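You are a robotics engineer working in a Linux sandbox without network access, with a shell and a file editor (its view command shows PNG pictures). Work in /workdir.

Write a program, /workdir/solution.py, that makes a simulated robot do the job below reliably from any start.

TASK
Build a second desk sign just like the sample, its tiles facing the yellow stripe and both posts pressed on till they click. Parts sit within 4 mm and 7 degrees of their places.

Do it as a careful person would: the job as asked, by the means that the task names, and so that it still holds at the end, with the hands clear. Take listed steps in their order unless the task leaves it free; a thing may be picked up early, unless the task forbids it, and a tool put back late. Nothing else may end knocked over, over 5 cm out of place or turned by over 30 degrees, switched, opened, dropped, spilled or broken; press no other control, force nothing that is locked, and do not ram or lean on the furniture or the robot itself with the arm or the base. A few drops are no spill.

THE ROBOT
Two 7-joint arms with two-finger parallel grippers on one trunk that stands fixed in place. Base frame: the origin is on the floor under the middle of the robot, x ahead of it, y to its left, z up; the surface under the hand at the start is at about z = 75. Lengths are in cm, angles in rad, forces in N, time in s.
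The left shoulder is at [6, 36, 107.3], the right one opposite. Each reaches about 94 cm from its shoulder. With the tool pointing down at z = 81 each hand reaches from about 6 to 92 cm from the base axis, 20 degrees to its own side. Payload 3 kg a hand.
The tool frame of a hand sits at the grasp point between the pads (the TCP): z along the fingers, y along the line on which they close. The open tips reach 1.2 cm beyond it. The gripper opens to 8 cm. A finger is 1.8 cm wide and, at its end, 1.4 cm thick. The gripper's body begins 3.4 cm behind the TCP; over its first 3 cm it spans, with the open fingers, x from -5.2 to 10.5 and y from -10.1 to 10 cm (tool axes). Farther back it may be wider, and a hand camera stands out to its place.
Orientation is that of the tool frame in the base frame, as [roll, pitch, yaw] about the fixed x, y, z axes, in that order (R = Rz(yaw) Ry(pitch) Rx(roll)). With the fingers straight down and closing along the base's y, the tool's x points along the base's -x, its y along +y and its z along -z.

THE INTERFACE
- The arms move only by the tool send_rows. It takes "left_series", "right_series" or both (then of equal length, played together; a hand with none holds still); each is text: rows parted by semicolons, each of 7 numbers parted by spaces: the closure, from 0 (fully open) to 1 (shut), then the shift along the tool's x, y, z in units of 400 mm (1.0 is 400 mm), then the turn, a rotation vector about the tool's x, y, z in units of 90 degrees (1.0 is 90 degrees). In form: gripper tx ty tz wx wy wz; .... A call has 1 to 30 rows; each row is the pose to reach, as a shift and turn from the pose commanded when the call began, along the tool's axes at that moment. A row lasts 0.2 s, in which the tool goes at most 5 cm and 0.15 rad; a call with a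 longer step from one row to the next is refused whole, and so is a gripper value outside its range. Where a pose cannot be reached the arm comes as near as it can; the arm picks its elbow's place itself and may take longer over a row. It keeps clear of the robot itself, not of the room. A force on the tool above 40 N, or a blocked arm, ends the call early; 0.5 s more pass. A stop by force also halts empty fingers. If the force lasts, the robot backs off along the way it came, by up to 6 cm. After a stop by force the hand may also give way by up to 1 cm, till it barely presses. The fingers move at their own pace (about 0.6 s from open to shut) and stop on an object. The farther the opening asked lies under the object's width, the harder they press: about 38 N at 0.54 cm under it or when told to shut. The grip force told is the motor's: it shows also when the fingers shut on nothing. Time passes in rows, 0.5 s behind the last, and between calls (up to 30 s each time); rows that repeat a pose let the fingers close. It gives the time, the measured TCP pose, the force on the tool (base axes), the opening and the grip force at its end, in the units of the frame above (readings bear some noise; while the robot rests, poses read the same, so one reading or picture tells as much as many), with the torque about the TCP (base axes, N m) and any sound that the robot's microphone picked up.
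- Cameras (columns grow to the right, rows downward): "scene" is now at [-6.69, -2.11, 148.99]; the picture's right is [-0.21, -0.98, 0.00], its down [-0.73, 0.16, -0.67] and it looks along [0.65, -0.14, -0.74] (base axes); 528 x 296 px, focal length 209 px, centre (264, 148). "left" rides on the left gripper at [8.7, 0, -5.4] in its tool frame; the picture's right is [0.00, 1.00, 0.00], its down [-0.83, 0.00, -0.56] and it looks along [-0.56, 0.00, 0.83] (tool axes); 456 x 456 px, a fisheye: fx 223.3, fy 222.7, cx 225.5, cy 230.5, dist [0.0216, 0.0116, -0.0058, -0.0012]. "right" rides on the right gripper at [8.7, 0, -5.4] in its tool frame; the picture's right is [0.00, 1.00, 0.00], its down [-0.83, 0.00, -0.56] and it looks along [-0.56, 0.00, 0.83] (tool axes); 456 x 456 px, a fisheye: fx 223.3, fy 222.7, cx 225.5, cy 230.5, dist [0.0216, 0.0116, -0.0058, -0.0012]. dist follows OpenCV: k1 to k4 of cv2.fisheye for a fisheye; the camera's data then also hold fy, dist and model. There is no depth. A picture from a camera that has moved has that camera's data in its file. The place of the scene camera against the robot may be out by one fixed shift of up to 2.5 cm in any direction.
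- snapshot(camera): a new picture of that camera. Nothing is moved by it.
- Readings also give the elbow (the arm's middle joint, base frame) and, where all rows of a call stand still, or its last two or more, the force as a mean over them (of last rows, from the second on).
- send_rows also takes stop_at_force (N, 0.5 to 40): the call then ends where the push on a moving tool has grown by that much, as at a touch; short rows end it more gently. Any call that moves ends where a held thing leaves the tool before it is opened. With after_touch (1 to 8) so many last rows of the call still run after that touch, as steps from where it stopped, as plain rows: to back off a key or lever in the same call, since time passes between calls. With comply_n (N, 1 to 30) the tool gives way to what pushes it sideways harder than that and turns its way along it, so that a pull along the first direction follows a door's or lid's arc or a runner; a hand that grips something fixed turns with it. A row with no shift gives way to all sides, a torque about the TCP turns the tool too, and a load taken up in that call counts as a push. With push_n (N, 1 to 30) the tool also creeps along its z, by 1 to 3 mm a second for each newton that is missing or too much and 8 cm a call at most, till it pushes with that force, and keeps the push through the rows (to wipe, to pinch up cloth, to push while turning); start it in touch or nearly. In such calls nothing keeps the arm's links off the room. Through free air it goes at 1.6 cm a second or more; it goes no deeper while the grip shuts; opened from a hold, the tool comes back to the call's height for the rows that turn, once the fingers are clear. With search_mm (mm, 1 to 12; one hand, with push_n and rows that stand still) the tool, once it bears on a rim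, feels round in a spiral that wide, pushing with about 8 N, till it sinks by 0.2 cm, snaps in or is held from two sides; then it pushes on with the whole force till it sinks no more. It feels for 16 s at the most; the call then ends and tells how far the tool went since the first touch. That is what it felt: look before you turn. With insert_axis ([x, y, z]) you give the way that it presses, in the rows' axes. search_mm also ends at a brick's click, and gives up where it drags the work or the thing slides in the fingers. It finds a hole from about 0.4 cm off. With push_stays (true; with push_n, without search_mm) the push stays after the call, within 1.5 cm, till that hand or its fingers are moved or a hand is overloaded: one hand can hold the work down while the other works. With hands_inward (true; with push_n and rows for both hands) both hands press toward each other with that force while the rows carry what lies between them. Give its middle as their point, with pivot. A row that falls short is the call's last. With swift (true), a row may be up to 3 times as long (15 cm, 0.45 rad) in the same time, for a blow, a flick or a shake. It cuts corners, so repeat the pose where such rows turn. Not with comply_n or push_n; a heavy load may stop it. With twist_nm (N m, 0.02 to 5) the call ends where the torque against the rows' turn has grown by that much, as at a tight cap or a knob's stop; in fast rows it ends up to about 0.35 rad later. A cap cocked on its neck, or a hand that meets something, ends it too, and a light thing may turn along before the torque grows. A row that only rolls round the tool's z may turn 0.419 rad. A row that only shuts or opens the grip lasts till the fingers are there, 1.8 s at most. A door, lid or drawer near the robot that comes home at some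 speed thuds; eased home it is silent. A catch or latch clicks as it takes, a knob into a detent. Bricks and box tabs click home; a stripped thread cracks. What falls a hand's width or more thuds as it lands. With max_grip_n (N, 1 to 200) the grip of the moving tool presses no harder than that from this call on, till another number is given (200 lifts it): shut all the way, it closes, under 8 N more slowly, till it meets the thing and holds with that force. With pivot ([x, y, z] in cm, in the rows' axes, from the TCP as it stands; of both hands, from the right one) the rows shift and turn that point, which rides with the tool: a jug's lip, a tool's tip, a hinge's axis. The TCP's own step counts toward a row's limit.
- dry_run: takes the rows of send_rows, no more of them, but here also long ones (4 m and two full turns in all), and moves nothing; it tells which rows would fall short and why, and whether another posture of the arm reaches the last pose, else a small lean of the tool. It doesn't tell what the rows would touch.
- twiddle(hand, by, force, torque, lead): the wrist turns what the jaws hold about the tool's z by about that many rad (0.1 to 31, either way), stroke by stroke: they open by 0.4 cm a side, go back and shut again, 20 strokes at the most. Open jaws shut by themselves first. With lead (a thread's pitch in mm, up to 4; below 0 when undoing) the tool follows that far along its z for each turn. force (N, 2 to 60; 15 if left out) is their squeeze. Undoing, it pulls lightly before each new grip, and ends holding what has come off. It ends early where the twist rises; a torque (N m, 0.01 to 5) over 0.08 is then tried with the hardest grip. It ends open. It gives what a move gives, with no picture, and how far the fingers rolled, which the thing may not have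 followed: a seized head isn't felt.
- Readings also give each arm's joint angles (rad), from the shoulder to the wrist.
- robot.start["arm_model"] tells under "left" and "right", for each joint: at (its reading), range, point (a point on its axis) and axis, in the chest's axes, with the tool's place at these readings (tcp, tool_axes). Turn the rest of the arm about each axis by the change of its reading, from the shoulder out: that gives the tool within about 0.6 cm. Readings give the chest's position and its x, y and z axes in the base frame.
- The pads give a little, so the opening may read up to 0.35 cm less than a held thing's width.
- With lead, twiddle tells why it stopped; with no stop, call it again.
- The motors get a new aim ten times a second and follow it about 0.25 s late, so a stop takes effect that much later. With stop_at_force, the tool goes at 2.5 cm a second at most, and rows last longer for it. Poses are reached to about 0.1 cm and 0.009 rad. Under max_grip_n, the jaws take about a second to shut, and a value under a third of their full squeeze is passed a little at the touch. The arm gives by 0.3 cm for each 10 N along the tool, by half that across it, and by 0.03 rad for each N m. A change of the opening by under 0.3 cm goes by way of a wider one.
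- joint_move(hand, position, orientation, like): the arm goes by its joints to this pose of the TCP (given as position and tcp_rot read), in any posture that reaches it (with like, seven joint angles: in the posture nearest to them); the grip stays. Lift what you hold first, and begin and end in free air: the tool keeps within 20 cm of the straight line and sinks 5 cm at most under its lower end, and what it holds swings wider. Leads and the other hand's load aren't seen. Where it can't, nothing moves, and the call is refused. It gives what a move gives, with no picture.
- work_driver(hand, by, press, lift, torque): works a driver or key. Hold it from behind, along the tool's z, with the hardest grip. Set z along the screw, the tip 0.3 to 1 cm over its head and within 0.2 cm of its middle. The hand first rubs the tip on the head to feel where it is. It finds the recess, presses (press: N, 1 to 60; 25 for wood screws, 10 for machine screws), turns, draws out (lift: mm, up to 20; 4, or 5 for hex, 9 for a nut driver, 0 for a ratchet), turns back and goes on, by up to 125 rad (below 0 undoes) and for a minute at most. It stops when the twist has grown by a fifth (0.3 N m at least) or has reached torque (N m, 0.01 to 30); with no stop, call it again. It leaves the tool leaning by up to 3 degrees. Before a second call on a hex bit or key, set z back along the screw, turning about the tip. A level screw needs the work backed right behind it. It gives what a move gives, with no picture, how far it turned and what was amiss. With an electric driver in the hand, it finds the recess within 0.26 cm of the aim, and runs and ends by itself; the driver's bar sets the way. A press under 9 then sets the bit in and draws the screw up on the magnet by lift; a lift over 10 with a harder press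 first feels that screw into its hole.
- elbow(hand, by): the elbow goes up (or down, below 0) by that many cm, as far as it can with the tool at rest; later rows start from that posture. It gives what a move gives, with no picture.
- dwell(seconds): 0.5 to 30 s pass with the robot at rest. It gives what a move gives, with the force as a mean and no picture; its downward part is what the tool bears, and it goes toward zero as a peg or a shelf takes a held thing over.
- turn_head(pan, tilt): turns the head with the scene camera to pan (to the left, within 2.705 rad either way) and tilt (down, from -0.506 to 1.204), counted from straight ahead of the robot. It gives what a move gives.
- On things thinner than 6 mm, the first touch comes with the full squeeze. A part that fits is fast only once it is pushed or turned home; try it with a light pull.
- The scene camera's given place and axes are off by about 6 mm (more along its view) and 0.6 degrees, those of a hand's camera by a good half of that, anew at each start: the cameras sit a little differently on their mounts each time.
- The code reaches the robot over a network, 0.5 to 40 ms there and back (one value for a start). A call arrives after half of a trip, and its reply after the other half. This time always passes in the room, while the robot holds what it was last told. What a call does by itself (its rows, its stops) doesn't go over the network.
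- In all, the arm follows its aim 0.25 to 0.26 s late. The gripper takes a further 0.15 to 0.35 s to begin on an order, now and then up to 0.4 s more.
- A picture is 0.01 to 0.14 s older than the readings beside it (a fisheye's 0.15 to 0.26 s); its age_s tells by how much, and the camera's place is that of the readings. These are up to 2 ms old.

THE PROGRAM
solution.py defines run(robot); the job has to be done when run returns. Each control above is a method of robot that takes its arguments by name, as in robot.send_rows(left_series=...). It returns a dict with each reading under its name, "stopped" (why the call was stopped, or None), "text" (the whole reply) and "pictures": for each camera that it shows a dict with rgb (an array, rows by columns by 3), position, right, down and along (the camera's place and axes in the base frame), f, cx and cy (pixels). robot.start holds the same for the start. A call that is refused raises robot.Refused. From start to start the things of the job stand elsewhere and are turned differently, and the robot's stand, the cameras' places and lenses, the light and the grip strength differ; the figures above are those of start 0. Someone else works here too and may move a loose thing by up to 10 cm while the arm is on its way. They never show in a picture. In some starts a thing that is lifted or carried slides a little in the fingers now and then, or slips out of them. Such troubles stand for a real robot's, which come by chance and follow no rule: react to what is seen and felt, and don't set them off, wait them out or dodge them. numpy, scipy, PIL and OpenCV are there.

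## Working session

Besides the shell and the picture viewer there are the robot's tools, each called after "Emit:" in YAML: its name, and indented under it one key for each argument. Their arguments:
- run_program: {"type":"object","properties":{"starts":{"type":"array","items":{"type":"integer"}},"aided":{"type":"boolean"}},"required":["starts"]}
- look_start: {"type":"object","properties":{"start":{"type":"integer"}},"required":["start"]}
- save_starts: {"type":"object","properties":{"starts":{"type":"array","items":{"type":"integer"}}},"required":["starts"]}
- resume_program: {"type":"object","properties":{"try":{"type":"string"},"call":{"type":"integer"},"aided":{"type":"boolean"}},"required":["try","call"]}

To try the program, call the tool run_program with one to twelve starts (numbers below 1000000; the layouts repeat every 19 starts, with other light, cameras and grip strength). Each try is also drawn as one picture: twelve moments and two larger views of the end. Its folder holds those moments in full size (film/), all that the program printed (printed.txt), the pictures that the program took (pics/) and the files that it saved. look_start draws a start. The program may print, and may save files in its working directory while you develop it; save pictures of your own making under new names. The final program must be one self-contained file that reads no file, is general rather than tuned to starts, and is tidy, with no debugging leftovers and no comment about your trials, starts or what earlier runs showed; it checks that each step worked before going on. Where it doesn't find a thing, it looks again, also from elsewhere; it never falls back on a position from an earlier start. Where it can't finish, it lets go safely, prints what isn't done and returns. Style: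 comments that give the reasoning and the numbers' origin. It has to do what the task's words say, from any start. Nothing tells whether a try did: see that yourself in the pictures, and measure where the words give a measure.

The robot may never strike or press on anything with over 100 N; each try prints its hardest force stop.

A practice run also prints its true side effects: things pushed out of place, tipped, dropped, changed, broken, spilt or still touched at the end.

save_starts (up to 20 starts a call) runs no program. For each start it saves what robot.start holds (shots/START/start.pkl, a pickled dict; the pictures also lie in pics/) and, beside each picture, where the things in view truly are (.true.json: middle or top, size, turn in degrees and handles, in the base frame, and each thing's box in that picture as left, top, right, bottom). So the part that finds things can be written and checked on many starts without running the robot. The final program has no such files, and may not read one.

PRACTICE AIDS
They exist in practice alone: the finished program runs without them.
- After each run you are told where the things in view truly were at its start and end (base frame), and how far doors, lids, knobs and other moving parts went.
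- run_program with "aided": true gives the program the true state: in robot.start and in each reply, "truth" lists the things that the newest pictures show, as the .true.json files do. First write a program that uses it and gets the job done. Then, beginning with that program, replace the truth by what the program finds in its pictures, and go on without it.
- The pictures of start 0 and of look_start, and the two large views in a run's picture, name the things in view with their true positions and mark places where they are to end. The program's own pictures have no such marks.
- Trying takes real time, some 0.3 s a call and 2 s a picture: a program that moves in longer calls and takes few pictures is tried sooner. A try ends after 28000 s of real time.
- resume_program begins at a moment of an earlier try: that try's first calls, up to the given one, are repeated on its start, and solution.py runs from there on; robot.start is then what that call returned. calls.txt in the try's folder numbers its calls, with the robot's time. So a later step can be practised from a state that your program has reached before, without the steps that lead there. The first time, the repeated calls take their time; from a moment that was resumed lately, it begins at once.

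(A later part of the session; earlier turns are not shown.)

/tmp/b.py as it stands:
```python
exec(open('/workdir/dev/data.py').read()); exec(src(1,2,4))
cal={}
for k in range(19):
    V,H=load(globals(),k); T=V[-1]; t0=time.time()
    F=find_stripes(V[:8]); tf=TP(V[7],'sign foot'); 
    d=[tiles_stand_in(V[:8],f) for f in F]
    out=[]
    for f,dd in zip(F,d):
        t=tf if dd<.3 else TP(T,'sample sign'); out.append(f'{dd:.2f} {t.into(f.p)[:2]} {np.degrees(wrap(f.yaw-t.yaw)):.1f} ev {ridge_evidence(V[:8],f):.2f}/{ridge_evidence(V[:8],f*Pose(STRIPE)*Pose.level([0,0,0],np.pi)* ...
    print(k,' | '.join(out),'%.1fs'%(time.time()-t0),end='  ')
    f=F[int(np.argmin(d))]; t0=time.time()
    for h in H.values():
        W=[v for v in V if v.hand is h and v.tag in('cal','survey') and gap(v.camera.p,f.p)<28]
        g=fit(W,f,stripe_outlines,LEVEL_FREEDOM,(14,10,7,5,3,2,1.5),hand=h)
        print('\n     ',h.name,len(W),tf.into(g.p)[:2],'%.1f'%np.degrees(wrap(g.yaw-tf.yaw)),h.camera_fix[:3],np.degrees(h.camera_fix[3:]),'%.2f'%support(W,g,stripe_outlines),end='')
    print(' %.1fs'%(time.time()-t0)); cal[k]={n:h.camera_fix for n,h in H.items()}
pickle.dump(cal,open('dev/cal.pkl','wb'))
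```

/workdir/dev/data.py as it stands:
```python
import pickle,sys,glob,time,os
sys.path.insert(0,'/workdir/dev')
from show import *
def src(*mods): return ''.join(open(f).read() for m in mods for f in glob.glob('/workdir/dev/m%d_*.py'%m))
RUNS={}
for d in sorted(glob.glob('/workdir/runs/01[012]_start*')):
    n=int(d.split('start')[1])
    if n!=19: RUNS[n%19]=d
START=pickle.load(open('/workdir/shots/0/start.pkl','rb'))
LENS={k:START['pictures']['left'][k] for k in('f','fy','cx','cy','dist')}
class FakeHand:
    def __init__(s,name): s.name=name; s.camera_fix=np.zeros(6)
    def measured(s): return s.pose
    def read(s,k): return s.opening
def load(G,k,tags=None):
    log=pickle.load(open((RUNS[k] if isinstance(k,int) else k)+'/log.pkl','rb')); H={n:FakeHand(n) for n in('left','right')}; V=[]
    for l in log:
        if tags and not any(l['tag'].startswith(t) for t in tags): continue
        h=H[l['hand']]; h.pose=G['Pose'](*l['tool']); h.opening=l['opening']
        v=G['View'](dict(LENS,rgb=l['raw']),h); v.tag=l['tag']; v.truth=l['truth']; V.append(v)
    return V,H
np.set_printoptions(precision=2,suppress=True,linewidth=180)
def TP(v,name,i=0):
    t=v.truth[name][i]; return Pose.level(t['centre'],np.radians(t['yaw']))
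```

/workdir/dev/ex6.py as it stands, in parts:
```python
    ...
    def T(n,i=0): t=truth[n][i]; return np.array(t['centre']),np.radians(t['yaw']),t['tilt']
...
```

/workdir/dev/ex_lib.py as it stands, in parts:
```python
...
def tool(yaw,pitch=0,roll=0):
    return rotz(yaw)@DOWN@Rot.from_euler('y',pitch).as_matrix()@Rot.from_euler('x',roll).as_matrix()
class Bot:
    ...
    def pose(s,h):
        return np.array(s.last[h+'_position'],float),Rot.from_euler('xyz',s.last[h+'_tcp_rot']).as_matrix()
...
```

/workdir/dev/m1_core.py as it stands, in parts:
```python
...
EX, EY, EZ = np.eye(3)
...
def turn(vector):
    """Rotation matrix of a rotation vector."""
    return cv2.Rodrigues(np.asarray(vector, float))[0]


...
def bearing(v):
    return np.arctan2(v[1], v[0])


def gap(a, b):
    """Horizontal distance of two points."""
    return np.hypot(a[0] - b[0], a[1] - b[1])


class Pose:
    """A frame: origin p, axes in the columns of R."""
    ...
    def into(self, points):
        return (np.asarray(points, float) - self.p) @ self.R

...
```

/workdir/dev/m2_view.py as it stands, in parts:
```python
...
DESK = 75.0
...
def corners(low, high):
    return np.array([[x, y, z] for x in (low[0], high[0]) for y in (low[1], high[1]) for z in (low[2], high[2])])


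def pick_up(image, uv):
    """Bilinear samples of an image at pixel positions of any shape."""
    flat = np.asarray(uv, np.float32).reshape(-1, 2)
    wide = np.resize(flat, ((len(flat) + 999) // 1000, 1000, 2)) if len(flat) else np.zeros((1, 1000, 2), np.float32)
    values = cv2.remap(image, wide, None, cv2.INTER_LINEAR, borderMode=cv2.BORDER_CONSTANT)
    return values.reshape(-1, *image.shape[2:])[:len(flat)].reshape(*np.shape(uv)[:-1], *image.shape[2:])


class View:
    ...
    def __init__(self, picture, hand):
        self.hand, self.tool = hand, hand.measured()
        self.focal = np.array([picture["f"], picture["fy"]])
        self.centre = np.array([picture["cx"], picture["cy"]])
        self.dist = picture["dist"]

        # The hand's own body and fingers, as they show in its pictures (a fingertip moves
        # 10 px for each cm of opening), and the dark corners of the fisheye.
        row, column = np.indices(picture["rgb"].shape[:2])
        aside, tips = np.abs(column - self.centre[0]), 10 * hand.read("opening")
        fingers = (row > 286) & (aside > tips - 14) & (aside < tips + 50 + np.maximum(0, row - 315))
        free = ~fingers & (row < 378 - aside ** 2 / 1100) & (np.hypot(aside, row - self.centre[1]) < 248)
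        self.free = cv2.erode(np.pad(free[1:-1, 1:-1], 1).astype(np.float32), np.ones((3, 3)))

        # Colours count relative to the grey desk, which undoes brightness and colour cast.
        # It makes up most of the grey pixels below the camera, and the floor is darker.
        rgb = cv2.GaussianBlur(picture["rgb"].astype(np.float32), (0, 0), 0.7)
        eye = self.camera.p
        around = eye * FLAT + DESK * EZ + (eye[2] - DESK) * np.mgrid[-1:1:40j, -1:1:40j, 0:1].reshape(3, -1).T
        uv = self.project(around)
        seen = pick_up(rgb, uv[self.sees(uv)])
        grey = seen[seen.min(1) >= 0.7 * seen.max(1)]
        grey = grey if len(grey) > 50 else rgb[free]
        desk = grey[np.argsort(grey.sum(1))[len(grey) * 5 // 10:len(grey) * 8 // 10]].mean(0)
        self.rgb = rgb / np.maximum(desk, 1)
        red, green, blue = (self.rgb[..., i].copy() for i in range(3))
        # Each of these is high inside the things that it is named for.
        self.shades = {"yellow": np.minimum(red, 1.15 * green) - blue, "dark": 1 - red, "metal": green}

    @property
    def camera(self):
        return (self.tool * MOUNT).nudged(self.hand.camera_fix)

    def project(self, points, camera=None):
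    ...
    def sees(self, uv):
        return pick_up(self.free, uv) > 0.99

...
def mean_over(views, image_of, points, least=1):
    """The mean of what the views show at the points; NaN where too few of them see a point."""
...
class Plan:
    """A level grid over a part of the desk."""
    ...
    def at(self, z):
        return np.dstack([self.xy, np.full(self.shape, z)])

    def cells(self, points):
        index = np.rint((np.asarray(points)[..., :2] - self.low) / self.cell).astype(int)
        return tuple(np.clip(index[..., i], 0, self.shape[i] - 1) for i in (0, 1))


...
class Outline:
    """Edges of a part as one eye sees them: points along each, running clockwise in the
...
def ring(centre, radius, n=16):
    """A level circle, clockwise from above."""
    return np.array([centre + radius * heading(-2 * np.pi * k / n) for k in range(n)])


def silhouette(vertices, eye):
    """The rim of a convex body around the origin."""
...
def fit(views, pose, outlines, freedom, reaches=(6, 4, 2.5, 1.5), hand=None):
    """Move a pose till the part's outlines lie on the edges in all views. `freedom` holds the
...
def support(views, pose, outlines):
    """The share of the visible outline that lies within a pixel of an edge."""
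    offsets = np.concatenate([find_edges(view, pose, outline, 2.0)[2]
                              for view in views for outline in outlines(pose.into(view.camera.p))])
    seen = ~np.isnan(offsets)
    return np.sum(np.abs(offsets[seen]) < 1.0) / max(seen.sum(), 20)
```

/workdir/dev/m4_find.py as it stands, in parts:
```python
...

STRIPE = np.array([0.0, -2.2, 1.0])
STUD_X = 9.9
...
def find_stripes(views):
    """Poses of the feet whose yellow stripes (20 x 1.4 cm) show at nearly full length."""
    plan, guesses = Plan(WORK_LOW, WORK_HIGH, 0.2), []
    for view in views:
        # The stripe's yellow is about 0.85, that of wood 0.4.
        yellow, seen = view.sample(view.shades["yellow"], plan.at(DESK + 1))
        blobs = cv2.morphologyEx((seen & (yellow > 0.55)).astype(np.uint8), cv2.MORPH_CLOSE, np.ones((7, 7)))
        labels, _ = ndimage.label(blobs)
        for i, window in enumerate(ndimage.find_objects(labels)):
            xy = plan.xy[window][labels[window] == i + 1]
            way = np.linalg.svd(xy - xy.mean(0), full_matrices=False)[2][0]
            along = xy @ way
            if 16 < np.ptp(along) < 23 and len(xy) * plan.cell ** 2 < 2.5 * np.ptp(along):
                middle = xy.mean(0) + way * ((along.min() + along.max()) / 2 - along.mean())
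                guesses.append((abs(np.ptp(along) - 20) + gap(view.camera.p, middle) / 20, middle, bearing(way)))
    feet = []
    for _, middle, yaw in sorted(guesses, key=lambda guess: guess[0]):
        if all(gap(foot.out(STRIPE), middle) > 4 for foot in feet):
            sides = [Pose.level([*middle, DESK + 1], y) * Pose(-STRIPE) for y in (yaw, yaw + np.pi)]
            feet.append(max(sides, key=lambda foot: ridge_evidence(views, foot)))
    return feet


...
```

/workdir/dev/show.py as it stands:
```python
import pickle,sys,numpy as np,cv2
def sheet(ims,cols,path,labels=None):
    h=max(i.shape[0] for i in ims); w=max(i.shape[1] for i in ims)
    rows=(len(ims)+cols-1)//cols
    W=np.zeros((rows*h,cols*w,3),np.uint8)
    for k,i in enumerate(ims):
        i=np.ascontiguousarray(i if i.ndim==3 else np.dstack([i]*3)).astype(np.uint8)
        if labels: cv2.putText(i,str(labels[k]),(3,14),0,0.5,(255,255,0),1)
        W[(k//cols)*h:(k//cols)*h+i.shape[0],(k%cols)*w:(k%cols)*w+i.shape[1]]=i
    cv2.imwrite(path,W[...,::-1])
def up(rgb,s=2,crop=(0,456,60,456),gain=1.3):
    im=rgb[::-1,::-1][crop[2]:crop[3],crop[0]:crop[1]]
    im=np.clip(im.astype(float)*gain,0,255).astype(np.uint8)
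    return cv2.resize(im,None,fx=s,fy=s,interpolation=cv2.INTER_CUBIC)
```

View /tmp/s.png

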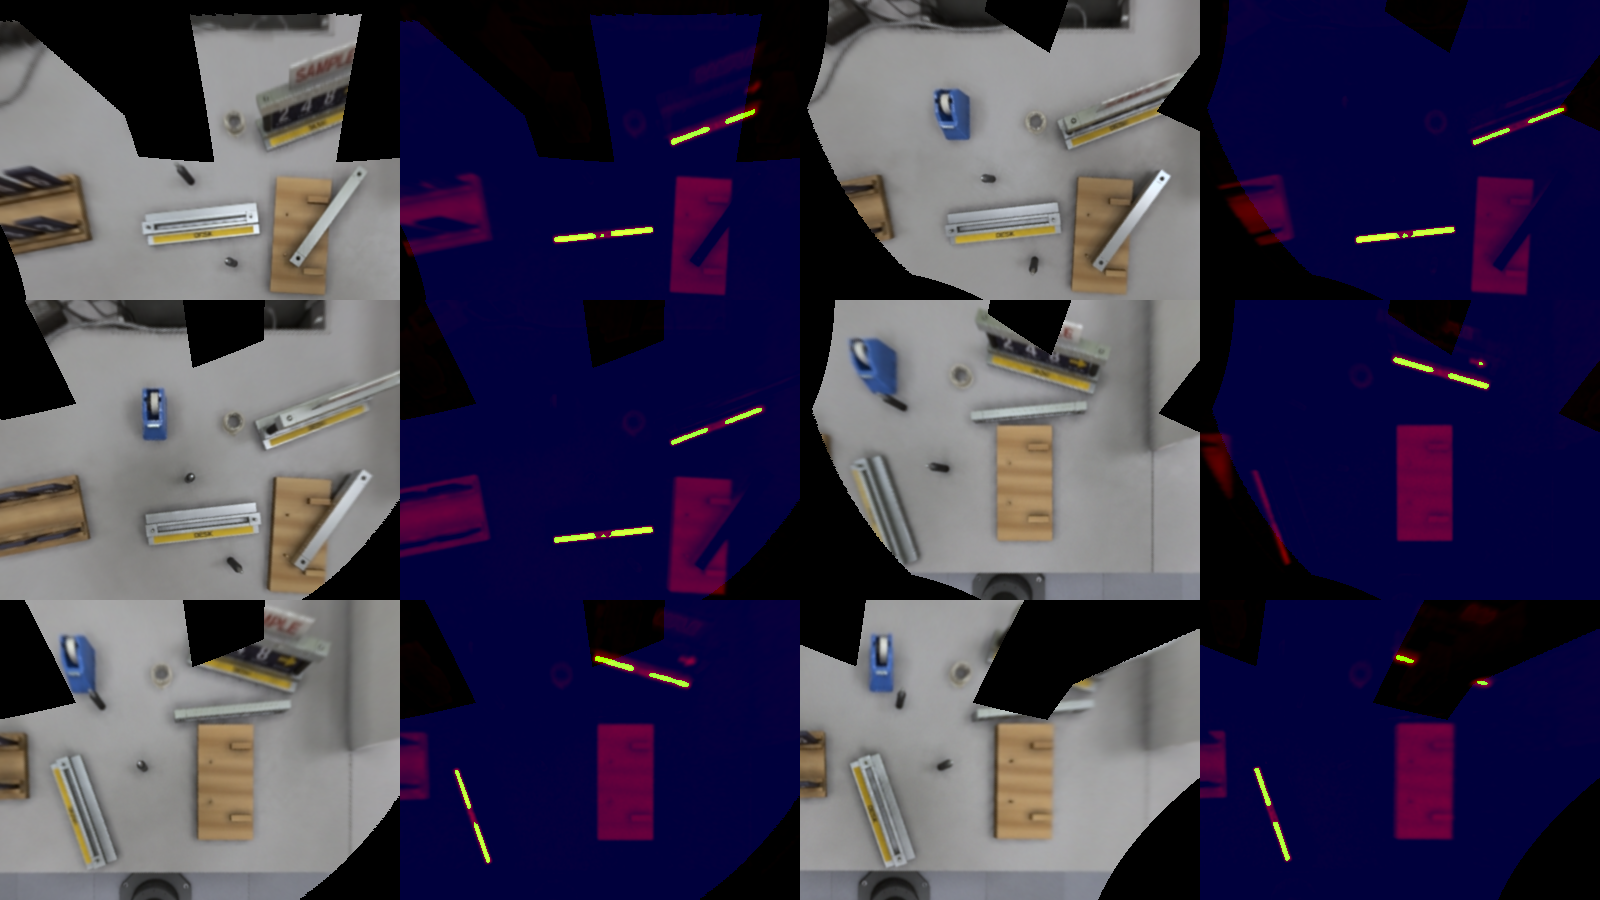

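```bash
cd /workdir; python3 - <<'E'
s=open('dev/m4_find.py').read()
a=s.index("        blobs = cv2.morphologyEx"); b=s.index("    feet = []")
s=s[:a]+'''        yellow = seen & (yellow > 0.55)
        labels, count = ndimage.label(yellow)
        for i in range(count):
            xy = plan.xy[labels == i + 1]
            if len(xy) < 60:
                continue
            # Lettering cuts the stripe in two, so take in all the yellow on this piece's line.
            for _ in range(2):
                way = np.linalg.svd(xy - xy.mean(0), full_matrices=False)[2][0]
                off = plan.xy[yellow] - xy.mean(0)
                xy = plan.xy[yellow][(np.abs(off @ way) < 16) & (np.abs(off @ [way[1], -way[0]]) < 1.1)]
            along = xy @ way
            if 17 < np.ptp(along) < 22 and 0.4 < len(xy) * plan.cell ** 2 / np.ptp(along) < 1.9:
                middle = xy.mean(0) + way * ((along.min() + along.max()) / 2 - along.mean())
                guesses.append((abs(np.ptp(along) - 20) + gap(view.camera.p, middle) / 20, middle, bearing(way)))
'''+s[b:]
open('dev/m4_find.py','w').write(s)
E
python3 /tmp/b.py
```

```text
0 0.02 [-0.41  0.22] -0.0 ev 1.00/0.16 | 0.56 [-0.19  0.56] -0.3 ev 1.00/0.43 0.2s  
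      left 6 [-0.01  0.05] -0.0 [ 0.05 -0.16 -0.62] [0.08 0.11 0.28] 1.00
      right 8 [0.01 0.04] -0.1 [-0.06 -0.32 -0.03] [ 0.23 -0.22  0.14] 1.00 0.2s
1 -0.06 [-0.19 -0.01] 0.1 ev 1.00/0.42 | 0.55 [ 0.04 -0.07] -0.2 ev 1.22/0.59 0.2s  
      left 8 [-0.01 -0.02] 0.3 [-0.01  0.12 -0.01] [ 0.45  0.08 -0.28] 0.97
      right 6 [ 0.02 -0.03] 0.4 [0.04 0.15 0.12] [ 0.07  0.17 -0.02] 1.00 0.2s
2 -0.07 [-0.11  0.18] 0.0 ev 0.98/0.31 | 0.48 [0.15 0.29] -0.5 ev 0.97/0.46 0.2s  
      left 6 [-0.03  0.04] 0.2 [ 0.25 -0.18 -0.22] [ 0.    0.24 -0.53] 1.00
      right 7 [-0.03  0.03] 0.2 [-0.07 -0.37  0.25] [-0.19  0.12 -0.1 ] 1.00 0.2s
3 0.09 [0.36 0.09] -0.1 ev 0.99/0.25 | 0.50 [0.01 0.17] -0.0 ev 0.98/0.29 0.2s  
      left 6 [-0.04  0.07] -0.0 [-0.11 -0.15  0.25] [ 0.17  0.5  -0.11] 1.00
      right 7 [-0.01  0.05] -0.2 [-0.   -0.19 -0.53] [ 0.09  0.28 -0.13] 1.00 0.2s
4 -0.07 [0.1  0.25] -0.5 ev 1.00/0.49 | 0.54 [-0.06  0.02] -0.2 ev 1.43/0.58 0.2s  
      left 7 [-0.    0.06] 0.1 [ 0.07 -0.18  0.53] [ 0.    0.09 -0.05] 0.98
      right 7 [-0.01  0.06] -0.0 [ 0.13 -0.08  0.05] [ 0.09  0.17 -0.14] 0.99 0.2s
5 0.04 [ 0.38 -0.11] -0.4 ev 1.00/0.17 | 0.68 [0.01 0.05] 0.1 ev 1.05/0.44 0.2s  
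      left 8 [0.05 0.08] -0.5 [ 0.2  -0.18  0.4 ] [-0.11  0.07  0.24] 1.00
      right 6 [0.05 0.07] -0.5 [ 0.23 -0.27  0.94] [-0.19  0.26 -0.1 ] 1.00 0.2s
6 0.04 [-0.15  0.15] 0.1 ev 0.90/0.69 | 0.65 [0.52 0.05] 0.0 ev 0.96/0.31 0.1s  
      left 7 [0.03 0.02] 0.0 [ 0.18 -0.35  0.29] [-0.15 -0.07  0.01] 1.00
      right 5 [0.04 0.04] 0.1 [ 0.5  -0.23 -0.18] [-0.07  0.21  0.15] 0.99 0.1s
7 -0.06 [ 0.41 -0.23] 0.4 ev 1.00/0.13 | 0.53 [0.04 0.63] 0.1 ev 1.36/0.66 0.2s  
      left 7 [0.04 0.03] 0.4 [ 0.29  0.02 -0.06] [-0.24  0.46  0.  ] 0.99
      right 7 [0.03 0.06] 0.3 [-0.32 -0.44  0.25] [-0.08  0.11  0.02] 0.99 0.2s
8 -0.03 [ 0.35 -0.15] -0.3 ev 1.00/0.58 | 0.52 [-0.17 -0.62] -0.4 ev 1.11/0.51 0.2s  
      left 5 [0.07 0.06] -0.5 [ 0.5  -0.37 -0.45] [-0.16 -0.07  0.05] 1.00
      right 7 [0.05 0.04] -0.3 [ 0.1  -0.06 -0.65] [-0.24  0.41  0.04] 1.00 0.2s
9 0.06 [-0.08  0.28] 0.3 ev 1.00/0.30 | 0.45 [-0.03  0.07] -0.4 ev 1.09/0.42 0.2s  
      left 8 [0.02 0.04] 0.5 [-0.35 -0.04 -0.37] [ 0.04  0.2  -0.07] 1.00
      right 6 [0.03 0.05] 0.6 [-0.33 -0.26 -0.44] [-0.31  0.09 -0.39] 1.00 0.2s
10 -0.04 [ 0.19 -0.08] -0.3 ev 0.95/0.48 | 0.49 [-0.09  0.56] -0.4 ev 1.02/0.46 0.2s  
      left 6 [-0.02  0.03] -0.5 [ 0.02 -0.04  0.33] [-0.31  0.14  0.13] 1.00
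      right 5 [-0.    0.02] -0.3 [-0.27 -0.15 -0.01] [ 0.18  0.24 -0.11] 1.00 0.1s
11 -0.02 [-0.18 -0.39] 0.3 ev 1.00/0.30 | 0.57 [0.09 0.17] -0.5 ev 1.10/0.40 0.2s  
      left 7 [0.04 0.01] 0.3 [ 0.45  0.2  -0.64] [ 0.23  0.17 -0.26] 1.00
      right 7 [0.03 0.01] 0.2 [-0.   -0.34 -0.22] [-0.07  0.23  0.04] 0.99 0.2s
12 -0.07 [0.35 0.1 ] -0.2 ev 1.00/0.22 | 0.51 [-0.54  0.05] -0.1 ev 1.32/0.51 0.2s  
      left 5 [-0.04  0.02] -0.4 [-0.18  0.06 -0.07] [-0.05 -0.12 -0.18] 0.99
      right 8 [-0.04  0.02] -0.4 [-0.02  0.07 -0.59] [ 0.24 -0.36  0.06] 0.99 0.1s
13 0.10 [0.08 0.19] 0.2 ev 1.00/0.50 | 0.52 [-0.29  0.31] -0.2 ev 1.44/0.66 0.2s  
      left 8 [ 0.06 -0.01] 0.3 [-0.15  0.28 -0.27] [0.27 0.54 0.01] 0.99
      right 6 [0.03 0.01] 0.2 [-0.47 -0.21  0.36] [-0.07  0.29  0.06] 0.99 0.2s
14 -0.03 [ 0.53 -0.21] 0.3 ev 1.00/0.34 | 0.52 [ 0.2  -0.05] 0.0 ev 1.17/0.46 0.2s  
      left 7 [-0.05  0.07] 0.5 [-0.41  0.18  0.98] [-0.04 -0.06  0.09] 1.00
      right 7 [-0.03  0.06] 0.4 [ 0.07 -0.05  0.38] [-0.07  0.26 -0.05] 0.98 0.2s
15 0.02 [-0.45  0.33] -0.1 ev 0.92/0.34 | 0.58 [-0.11 -0.4 ] 0.0 ev 1.05/0.35 0.2s  
      left 6 [0.04 0.07] -0.4 [-0.21 -0.37 -0.08] [ 0.1  -0.11 -0.38] 0.98
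      right 8 [0.04 0.06] -0.6 [ 0.25 -0.02  0.34] [-0.43 -0.17  0.41] 0.99 0.2s
16 0.01 [ 0.03 -0.29] -0.1 ev 1.00/0.26 | 0.55 [-0.07 -0.13] -0.2 ev 1.14/0.38 0.2s  
      left 6 [-0.02  0.02] -0.0 [ 0.31 -0.08 -0.09] [0.16 0.17 0.27] 0.99
      right 4 [ 0.01 -0.04] -0.0 [0.03 0.15 0.32] [0.14 0.08 0.02] 1.00 0.1s
17 -0.02 [ 0.07 -0.14] -0.1 ev 0.96/0.46 | 0.50 [-0.18 -0.02] -0.3 ev 1.14/0.43 0.1s  
      left 6 [-0.    0.02] 0.0 [-0.15  0.01  0.38] [-0.18 -0.01  0.12] 1.00
      right 7 [-0.02  0.03] 0.1 [ 0.15 -0.05  0.1 ] [-0.25 -0.28 -0.36] 1.00 0.1s
18 -0.00 [-0.22  0.05] -0.1 ev 1.00/0.20 | 0.55 [ 0.16 -0.11] 0.5 ev 1.46/0.57 0.1s  
      left 6 [-0.02  0.01] 0.3 [-0.1  -0.24  0.32] [-0.29  0.08 -0.04] 0.98
      right 7 [-0.01  0.02] -0.1 [0.11 0.26 0.4 ] [ 0.19  0.1  -0.14] 0.99 0.1s
```

```bash
cd /workdir
sed -i 's/STRIPE = np.array(\[0.0, -2.2, 1.0\])/STRIPE = np.array([0.0, -2.17, 1.0])/' dev/m4_find.py
cat >> dev/data.py <<'E'
def loadc(k,tags=None):
    V,H=load(globals(),k,tags); c=pickle.load(open('/workdir/dev/cal.pkl','rb'))[k]
    for n in H: H[n].camera_fix=c[n]
    return V
E
cat > /tmp/c.py <<'E'
exec(open('/workdir/dev/data.py').read()); exec(src(1,2,4))
ims=[]
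for k in (2,5,8,13,16,17):
    V=loadc(k,['survey','cal']); pl=Plan((36,-52),(104,50),.3); t0=time.time()
    for v in V:
        r,g,b=v.rgb.transpose(2,0,1); v.black=((r+1.2*(r-b)<.55)&(b<.65)).astype(np.float32)
    Z=np.arange(75.4,82,.5); h=np.array([np.nan_to_num(mean_over(V,lambda v:v.black,pl.at(z),3)) for z in Z]); print(time.time()-t0)
    top=np.where(h>.75,Z[:,None,None]-74,0).max(0)
    im=np.dstack([h.max(0)*255,top*32,(h[3:6].min(0)>.75)*255])[::-1,::-1]; ims.append(cv2.resize(np.clip(im,0,255),None,fx=1.8,fy=1.8,interpolation=0))
sheet(ims,3,'/tmp/s.png')
E
python3 /tmp/c.py
```

```text
1.0914671421051025
0.9854888916015625
0.931668758392334
0.916877031326294
0.6799218654632568
1.0119333267211914
```

View /tmp/s.png

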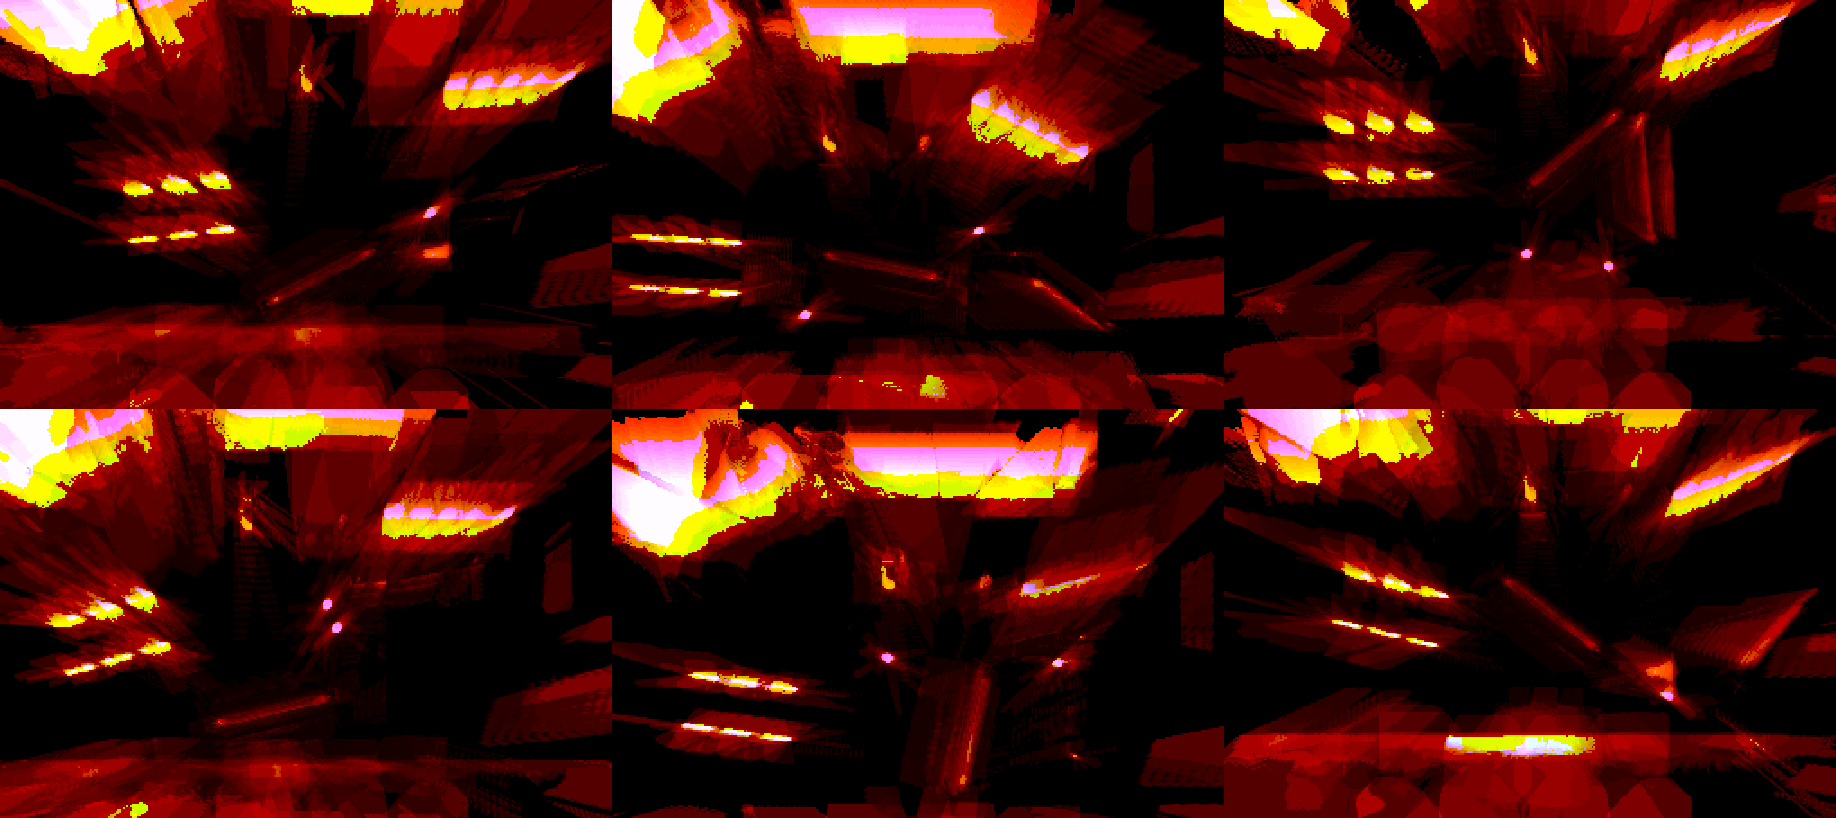

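```bash
cd /workdir; python3 - <<'E'
s=open('dev/m2_view.py').read()
s=s.replace('''"metal": green}
''','''"metal": green}
        # Posts and tiles show at 0.2 to 0.4; shaded wood is redder, the blue dispenser bluer.
        self.black = ((red + 1.2 * (red - blue) < 0.55) & (blue < 0.65)).astype(np.float32)
''')
open('dev/m2_view.py','w').write(s)
E
cat >> dev/m4_find.py <<'E'


# --------------------------------------------------------------------------
# Posts and tiles: dark convex bodies. A post's frame is in the middle of its black body,
# z toward the pin. A tile's is in its middle, with the foot's axes once it is in place.
# --------------------------------------------------------------------------

HALF = {"post": np.array([0.8, 0.8, 1.8]), "tile": np.array([2.2, 0.4, 2.8]), "rail": np.array([11.2, 1.1, 0.8])}
BODY = {"post": np.r_[ring(1.8 * EZ, 0.8), ring(-1.8 * EZ, 0.8)], "tile": corners(-HALF["tile"], HALF["tile"])}
BOARD = 1.2  # the height of the post board, and of the tile holder's floor

# Points that must look dark: on a tile, those clear of its print and of the holder's slot.
CORE = {"post": np.array([[x, y, z] for x, y in ((0.4, 0), (-0.4, 0), (0, 0.4), (0, -0.4)) for z in (-1.3, 0, 1.3)]),
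        "tile": np.array([[x, 0, z] for x in (-1.8, 1.8) for z in (-1.4, 0, 1.2, 2.3)] + [[-0.6, 0, 2.3], [0.6, 0, 2.3]])}
RIM = {"post": np.r_[ring(EZ, 1.5, 6), ring(-EZ, 1.5, 6), [2.9 * EZ, -2.9 * EZ]],
       "tile": np.array([[x, y, z] for x in (-1.5, 1.5) for y in (-1.2, 1.2) for z in (-1, 2)]
                        + [[x, 0, z] for x in (-2.9, 2.9) for z in (-1, 0.5, 2)] + [[x, 0, 3.5] for x in (-1.5, 1.5)])}


class Part:
    def __init__(self, kind, pose, score=1.0):
        self.kind, self.pose, self.score = kind, pose, score

    @property
    def upright(self):
        return self.pose.R[2, 2] > 0.97

    def outlines(self, eye):
        return [Outline("dark", silhouette(BODY[self.kind], eye))]

    def refine(self, views, reaches=(6, 4, 2.5, 1.5)):
        """Fit the pose anew; the score tells how well the outline and the dark inside agree."""
        views = nearest(views, self.pose.p, 6)
        if len(views) < 2:
            self.score = 0.0
            return self
        freedom = [1, 1, 0.3, 0.03, 0.03, 0.3] if self.upright else [1, 1, 1, 0.2, 0.2, 0.2]
        self.pose = fit(views, self.pose, self.outlines, freedom, reaches)
        inside = np.nan_to_num(mean_over(views, lambda view: view.black, self.pose.out(CORE[self.kind]))).mean()
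        self.score = support(views, self.pose, self.outlines) * min(1, inside / 0.8) ** 2
        return self


def nearest(views, point, count):
    """The closest views that have a point in sight."""
    showing = [view for view in views if view.sees(view.project(point))]
    return sorted(showing, key=lambda view: np.linalg.norm(view.camera.p - point))[:count]


def resting_poses(kind):
    """The ways in which a part may rest on the desk or on a board, around the origin."""
    tipped = {"post": [(0 * EZ, 1), (np.pi / 2 * EX, 8)],
              "tile": [(0 * EZ, 16), (np.pi / 2 * EX, 8), (np.pi / 2 * EY, 12)]}[kind]
    for tip, count in tipped:
        for floor in (0, BOARD):
            R = turn(tip)
            yield [Pose.level((DESK + floor + np.abs(R[2]) @ HALF[kind]) * EZ, yaw) * Pose(0 * EZ, R)
                   for yaw in np.arange(count) * np.pi / count]


def find_dark_parts(views, kind, low, high, allowed=lambda xy: True):
    """Posts or tiles in a region, the best first. Space that looks dark from all sides gives
    first guesses; each is then fitted to the pictures and must earn its score there."""
    plan, levels = Plan(low, high, 0.3), np.arange(DESK - 1.2, DESK + 8.5, 0.4)
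    hull = np.array([np.nan_to_num(mean_over(views, lambda view: view.black, plan.at(z), 2)) if z > DESK
                     else np.zeros(plan.shape) for z in levels]) ** 2
    seeds = plan.at(0)[(hull.max(0) > 0.5) & allowed(plan.xy)]

    def filled(points):
        level = np.clip(np.rint((points[:, 2] - levels[0]) / 0.4).astype(int), 0, len(levels) - 1)
        return hull[(level, *plan.cells(seeds[:, None] + points))].mean(1)

    guesses = []
    for poses in resting_poses(kind):
        merit = np.array([filled(pose.out(CORE[kind])) - 0.7 * filled(pose.out(RIM[kind])) for pose in poses])
        taken = []
        for i in np.argsort(-merit.max(0)):
            if merit[:, i].max() < 0.3:
                break
            if all(gap(seeds[i], other) > 1.5 for other in taken):
                taken.append(seeds[i])
                guesses.append((merit[:, i].max(), Pose(seeds[i]) * poses[merit[:, i].argmax()]))
    guesses.sort(key=lambda guess: -guess[0])
    parts = []
    for part in sorted((Part(kind, pose).refine(views) for _, pose in guesses[:80]), key=lambda part: -part.score):
        if part.score > 0.3 and all(np.linalg.norm(part.pose.p - other.pose.p) > 1.2 * HALF[kind][0] for other in parts):
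            parts.append(part)
    return parts
E
cat > /tmp/c.py <<'E'
exec(open('/workdir/dev/data.py').read()); exec(src(1,2,4))
for k in range(19):
    V=loadc(k,['survey','cal']); T=V[7].truth; t0=time.time(); sx=loadc(k,['sample'])[0].truth['sample sign'][0]['centre'][0]
    lo,hi=(34,-56),(sx+4,54)
    out=[]
    for kind in('post','tile'):
        P=find_dark_parts(V,kind,lo,hi); tr=[t for n in T for t in T[n] if n.endswith(kind)]; good=[];bad=[]
        for p in P:
            c=p.pose.p if kind=='tile' else p.pose.out([0,0,.95*(1 if p.upright else 0)])
            e=min(np.linalg.norm(t['centre']-c) for t in tr)
            if e<(1.2 if kind=='post' and not p.upright else .6): good.append(f'{p.score:.2f}/{e:.2f}')
            else: bad.append(f'{p.score:.2f}@{p.pose.p.round().astype(int)}')
        out.append(f"{kind} {len(good)}/{len(tr)} {' '.join(good)} BAD {' '.join(bad[:2])}")
    print(k,' || '.join(out),'%.1fs'%(time.time()-t0))
E
python3 /tmp/c.py
```

```text
Traceback (most recent call last):
  File "/tmp/c.py", line 7, in <module>
    P=find_dark_parts(V,kind,lo,hi); tr=[t for n in T for t in T[n] if n.endswith(kind)]; good=[];bad=[]
  File "<string>", line 467, in find_dark_parts
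  File "<string>", line 467, in <genexpr>
  File "<string>", line 415, in refine
  File "<string>", line 428, in nearest
  File "<string>", line 168, in sees
  File "<string>", line 116, in pick_up
TypeError: reshape() takes exactly 1 argument (0 given)
```

```bash
cd /workdir; sed -i 's/\[:len(flat)\].reshape(\*np.shape(uv)\[:-1\], \*image.shape\[2:\])/[:len(flat)].reshape(np.shape(uv)[:-1] + image.shape[2:])/' dev/m2_view.py; python3 /tmp/c.py
```

```text
0 post 2/2 0.96/0.20 0.95/0.15 BAD 0.52@[67 12 78] 0.51@[66 17 78] || tile 6/6 0.85/0.15 0.77/0.14 0.75/0.11 0.73/0.13 0.70/0.14 0.70/0.16 BAD 0.60@[66 16 79] 0.57@[65 21 79] 6.1s
1 post 2/2 0.89/0.17 0.88/0.16 BAD 0.64@[ 91 -28  78] 0.60@[ 90 -32  77] || tile 5/6 0.81/0.07 0.70/0.13 0.66/0.16 0.59/0.15 0.52/0.13 BAD 0.67@[67 33 79] 0.65@[ 91 -25  79] 7.0s
2 post 3/2 0.90/0.15 0.75/0.81 0.47/0.44 BAD 0.66@[74 13 79] 0.65@[ 69 -23  75] || tile 5/6 0.78/0.07 0.75/0.14 0.74/0.17 0.74/0.08 0.68/0.07 BAD 0.60@[ 89 -33  79] 0.55@[65 12 79] 6.9s
3 post 2/2 0.99/0.15 0.96/0.13 BAD 0.51@[ 58 -38  76] 0.48@[ 58 -37  78] || tile 5/6 0.82/0.07 0.77/0.15 0.74/0.05 0.66/0.10 0.64/0.19 BAD 0.72@[61 17 79] 0.51@[62 26 79] 5.7s
4 post 2/2 0.98/0.07 0.96/0.21 BAD 0.59@[ 84 -19  78] 0.59@[ 85 -29  78] || tile 4/6 0.79/0.50 0.64/0.18 0.60/0.53 0.58/0.17 BAD 0.75@[68 26 79] 0.75@[68 33 79] 6.4s
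5 post 2/2 0.96/0.13 0.95/0.12 BAD 0.58@[87 52 77] 0.55@[87 52 78] || tile 6/6 0.83/0.21 0.77/0.07 0.75/0.13 0.73/0.11 0.63/0.13 0.54/0.21 BAD 0.61@[ 82 -21  79] 0.54@[56 42 79] 5.8s
6 post 2/2 0.99/0.12 0.94/0.11 BAD 0.48@[60 28 79] 0.47@[ 71 -39  78] || tile 5/6 0.77/0.16 0.73/0.09 0.70/0.05 0.69/0.25 0.67/0.09 BAD 0.62@[ 71 -35  79] 0.56@[51 22 79] 5.7s
7 post 2/2 1.00/0.11 0.95/0.21 BAD 0.56@[ 93 -33  77] 0.55@[ 92 -32  77] || tile 6/6 0.74/0.11 0.71/0.23 0.71/0.24 0.66/0.18 0.65/0.18 0.65/0.21 BAD 0.59@[69 28 79] 0.53@[69 35 79] 7.1s
8 post 2/2 0.97/0.14 0.97/0.23 BAD 0.58@[83 23 79] 0.56@[83 29 79] || tile 4/6 0.71/0.09 0.68/0.10 0.67/0.17 0.66/0.11 BAD 0.71@[100 -40  78] 0.70@[83 30 79] 6.6s
9 post 2/2 0.98/0.09 0.97/0.12 BAD 0.61@[ 85 -16  77] 0.58@[61 39 78] || tile 4/6 0.84/0.08 0.80/0.09 0.78/0.10 0.63/0.12 BAD 0.69@[69 35 79] 0.66@[69 28 79] 6.3s
10 post 2/2 0.97/0.19 0.95/0.28 BAD 0.61@[ 92 -36  78] 0.61@[80 33 79] || tile 5/6 0.75/0.57 0.72/0.22 0.69/0.53 0.61/0.23 0.54/0.48 BAD 0.66@[81 27 79] 0.63@[ 98 -26  79] 7.0s
11 post 2/2 0.94/0.12 0.86/0.13 BAD 0.51@[ 59 -18  76] 0.50@[67 25 78] || tile 4/6 0.84/0.08 0.81/0.12 0.72/0.03 0.64/0.11 BAD 0.76@[67 26 80] 0.70@[59 18 80] 6.1s
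12 post 2/2 0.96/0.12 0.96/0.16 BAD 0.65@[ 80 -55  78] 0.60@[44 56 76] || tile 6/6 0.82/0.03 0.78/0.13 0.73/0.11 0.72/0.15 0.71/0.09 0.69/0.03 BAD 0.63@[ 81 -47  79] 0.59@[69 14 79] 6.6s
13 post 2/2 0.96/0.16 0.93/0.06 BAD 0.61@[ 87 -15  79] 0.60@[ 87 -16  77] || tile 5/6 0.84/0.14 0.77/0.54 0.72/0.11 0.67/0.20 0.62/0.18 BAD 0.70@[64 24 80] 0.56@[61 33 79] 6.7s
14 post 2/2 0.98/0.12 0.94/0.24 BAD 0.56@[66 31 78] 0.54@[ 83 -20  78] || tile 5/6 0.83/0.15 0.80/0.15 0.69/0.04 0.67/0.11 0.57/0.19 BAD 0.71@[ 83 -30  79] 0.66@[ 84 -35  79] 6.7s
15 post 2/2 0.94/0.16 0.84/0.16 BAD 0.54@[58 24 78] 0.44@[59 17 78] || tile 5/6 0.79/0.09 0.78/0.14 0.70/0.10 0.68/0.11 0.65/0.09 BAD 0.70@[51 17 79] 0.56@[50 26 79] 5.6sTraceback (most recent call last):
  File "/tmp/c.py", line 3, in <module>
    V=loadc(k,['survey','cal']); T=V[7].truth; t0=time.time(); sx=loadc(k,['sample'])[0].truth['sample sign'][0]['centre'][0]
                                                                  ~~~~~~~~~~~~~~~~~~~^^^
IndexError: list index out of range
```

```bash
cd /workdir; cat >> dev/data.py <<'E'
def overlay(v,items,centre,half=60,s=4):
    c=v.project(centre).round().astype(int); im=np.clip(np.pad(v.rgb,((200,200),(200,200),(0,0)))*170,0,255).astype(np.uint8)
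    c=np.clip(c,-100,550); im=cv2.resize(im[c[1]+200-half:c[1]+200+half,c[0]+200-half:c[0]+200+half],None,fx=s,fy=s,interpolation=cv2.INTER_CUBIC)
    for pose,outl,col in items:
        for o in outl(pose.into(v.camera.p)):
            for u in (v.project(pose.out(o.points))-c+half+.5)*s-.5: cv2.circle(im,tuple(int(round(a)) for a in u),1,col,-1)
    return im
E
cat > /tmp/c.py <<'E'
exec(open('/workdir/dev/data.py').read()); exec(src(1,2,4))
V=loadc(13); ims=[]
for tag,n in (('holder','number four tile'),('over number two tile','number two tile'),('near number four tile','number four tile')):
    for v in [v for v in V if v.tag==tag]:
        p=Part('tile',TP(v,n)*Pose.level([0,0,0],0)); ims.append(overlay(v,[(p.pose,p.outlines,(255,0,0))],p.pose.p,56))
for v in [v for v in V if v.tag=='post']:
    i=np.argmin([gap(t['centre'],v.tool.p) for t in v.truth['sign post']]); p=Part('post',TP(v,'sign post',i)*Pose([0,0,-.9])); ims.append(overlay(v,[(p.pose,p.outlines,(255,0,0))],p.pose.p,32,7))
sheet(ims,4,'/tmp/s.png')
E
python3 /tmp/c.py
```

```text
(no output)
```

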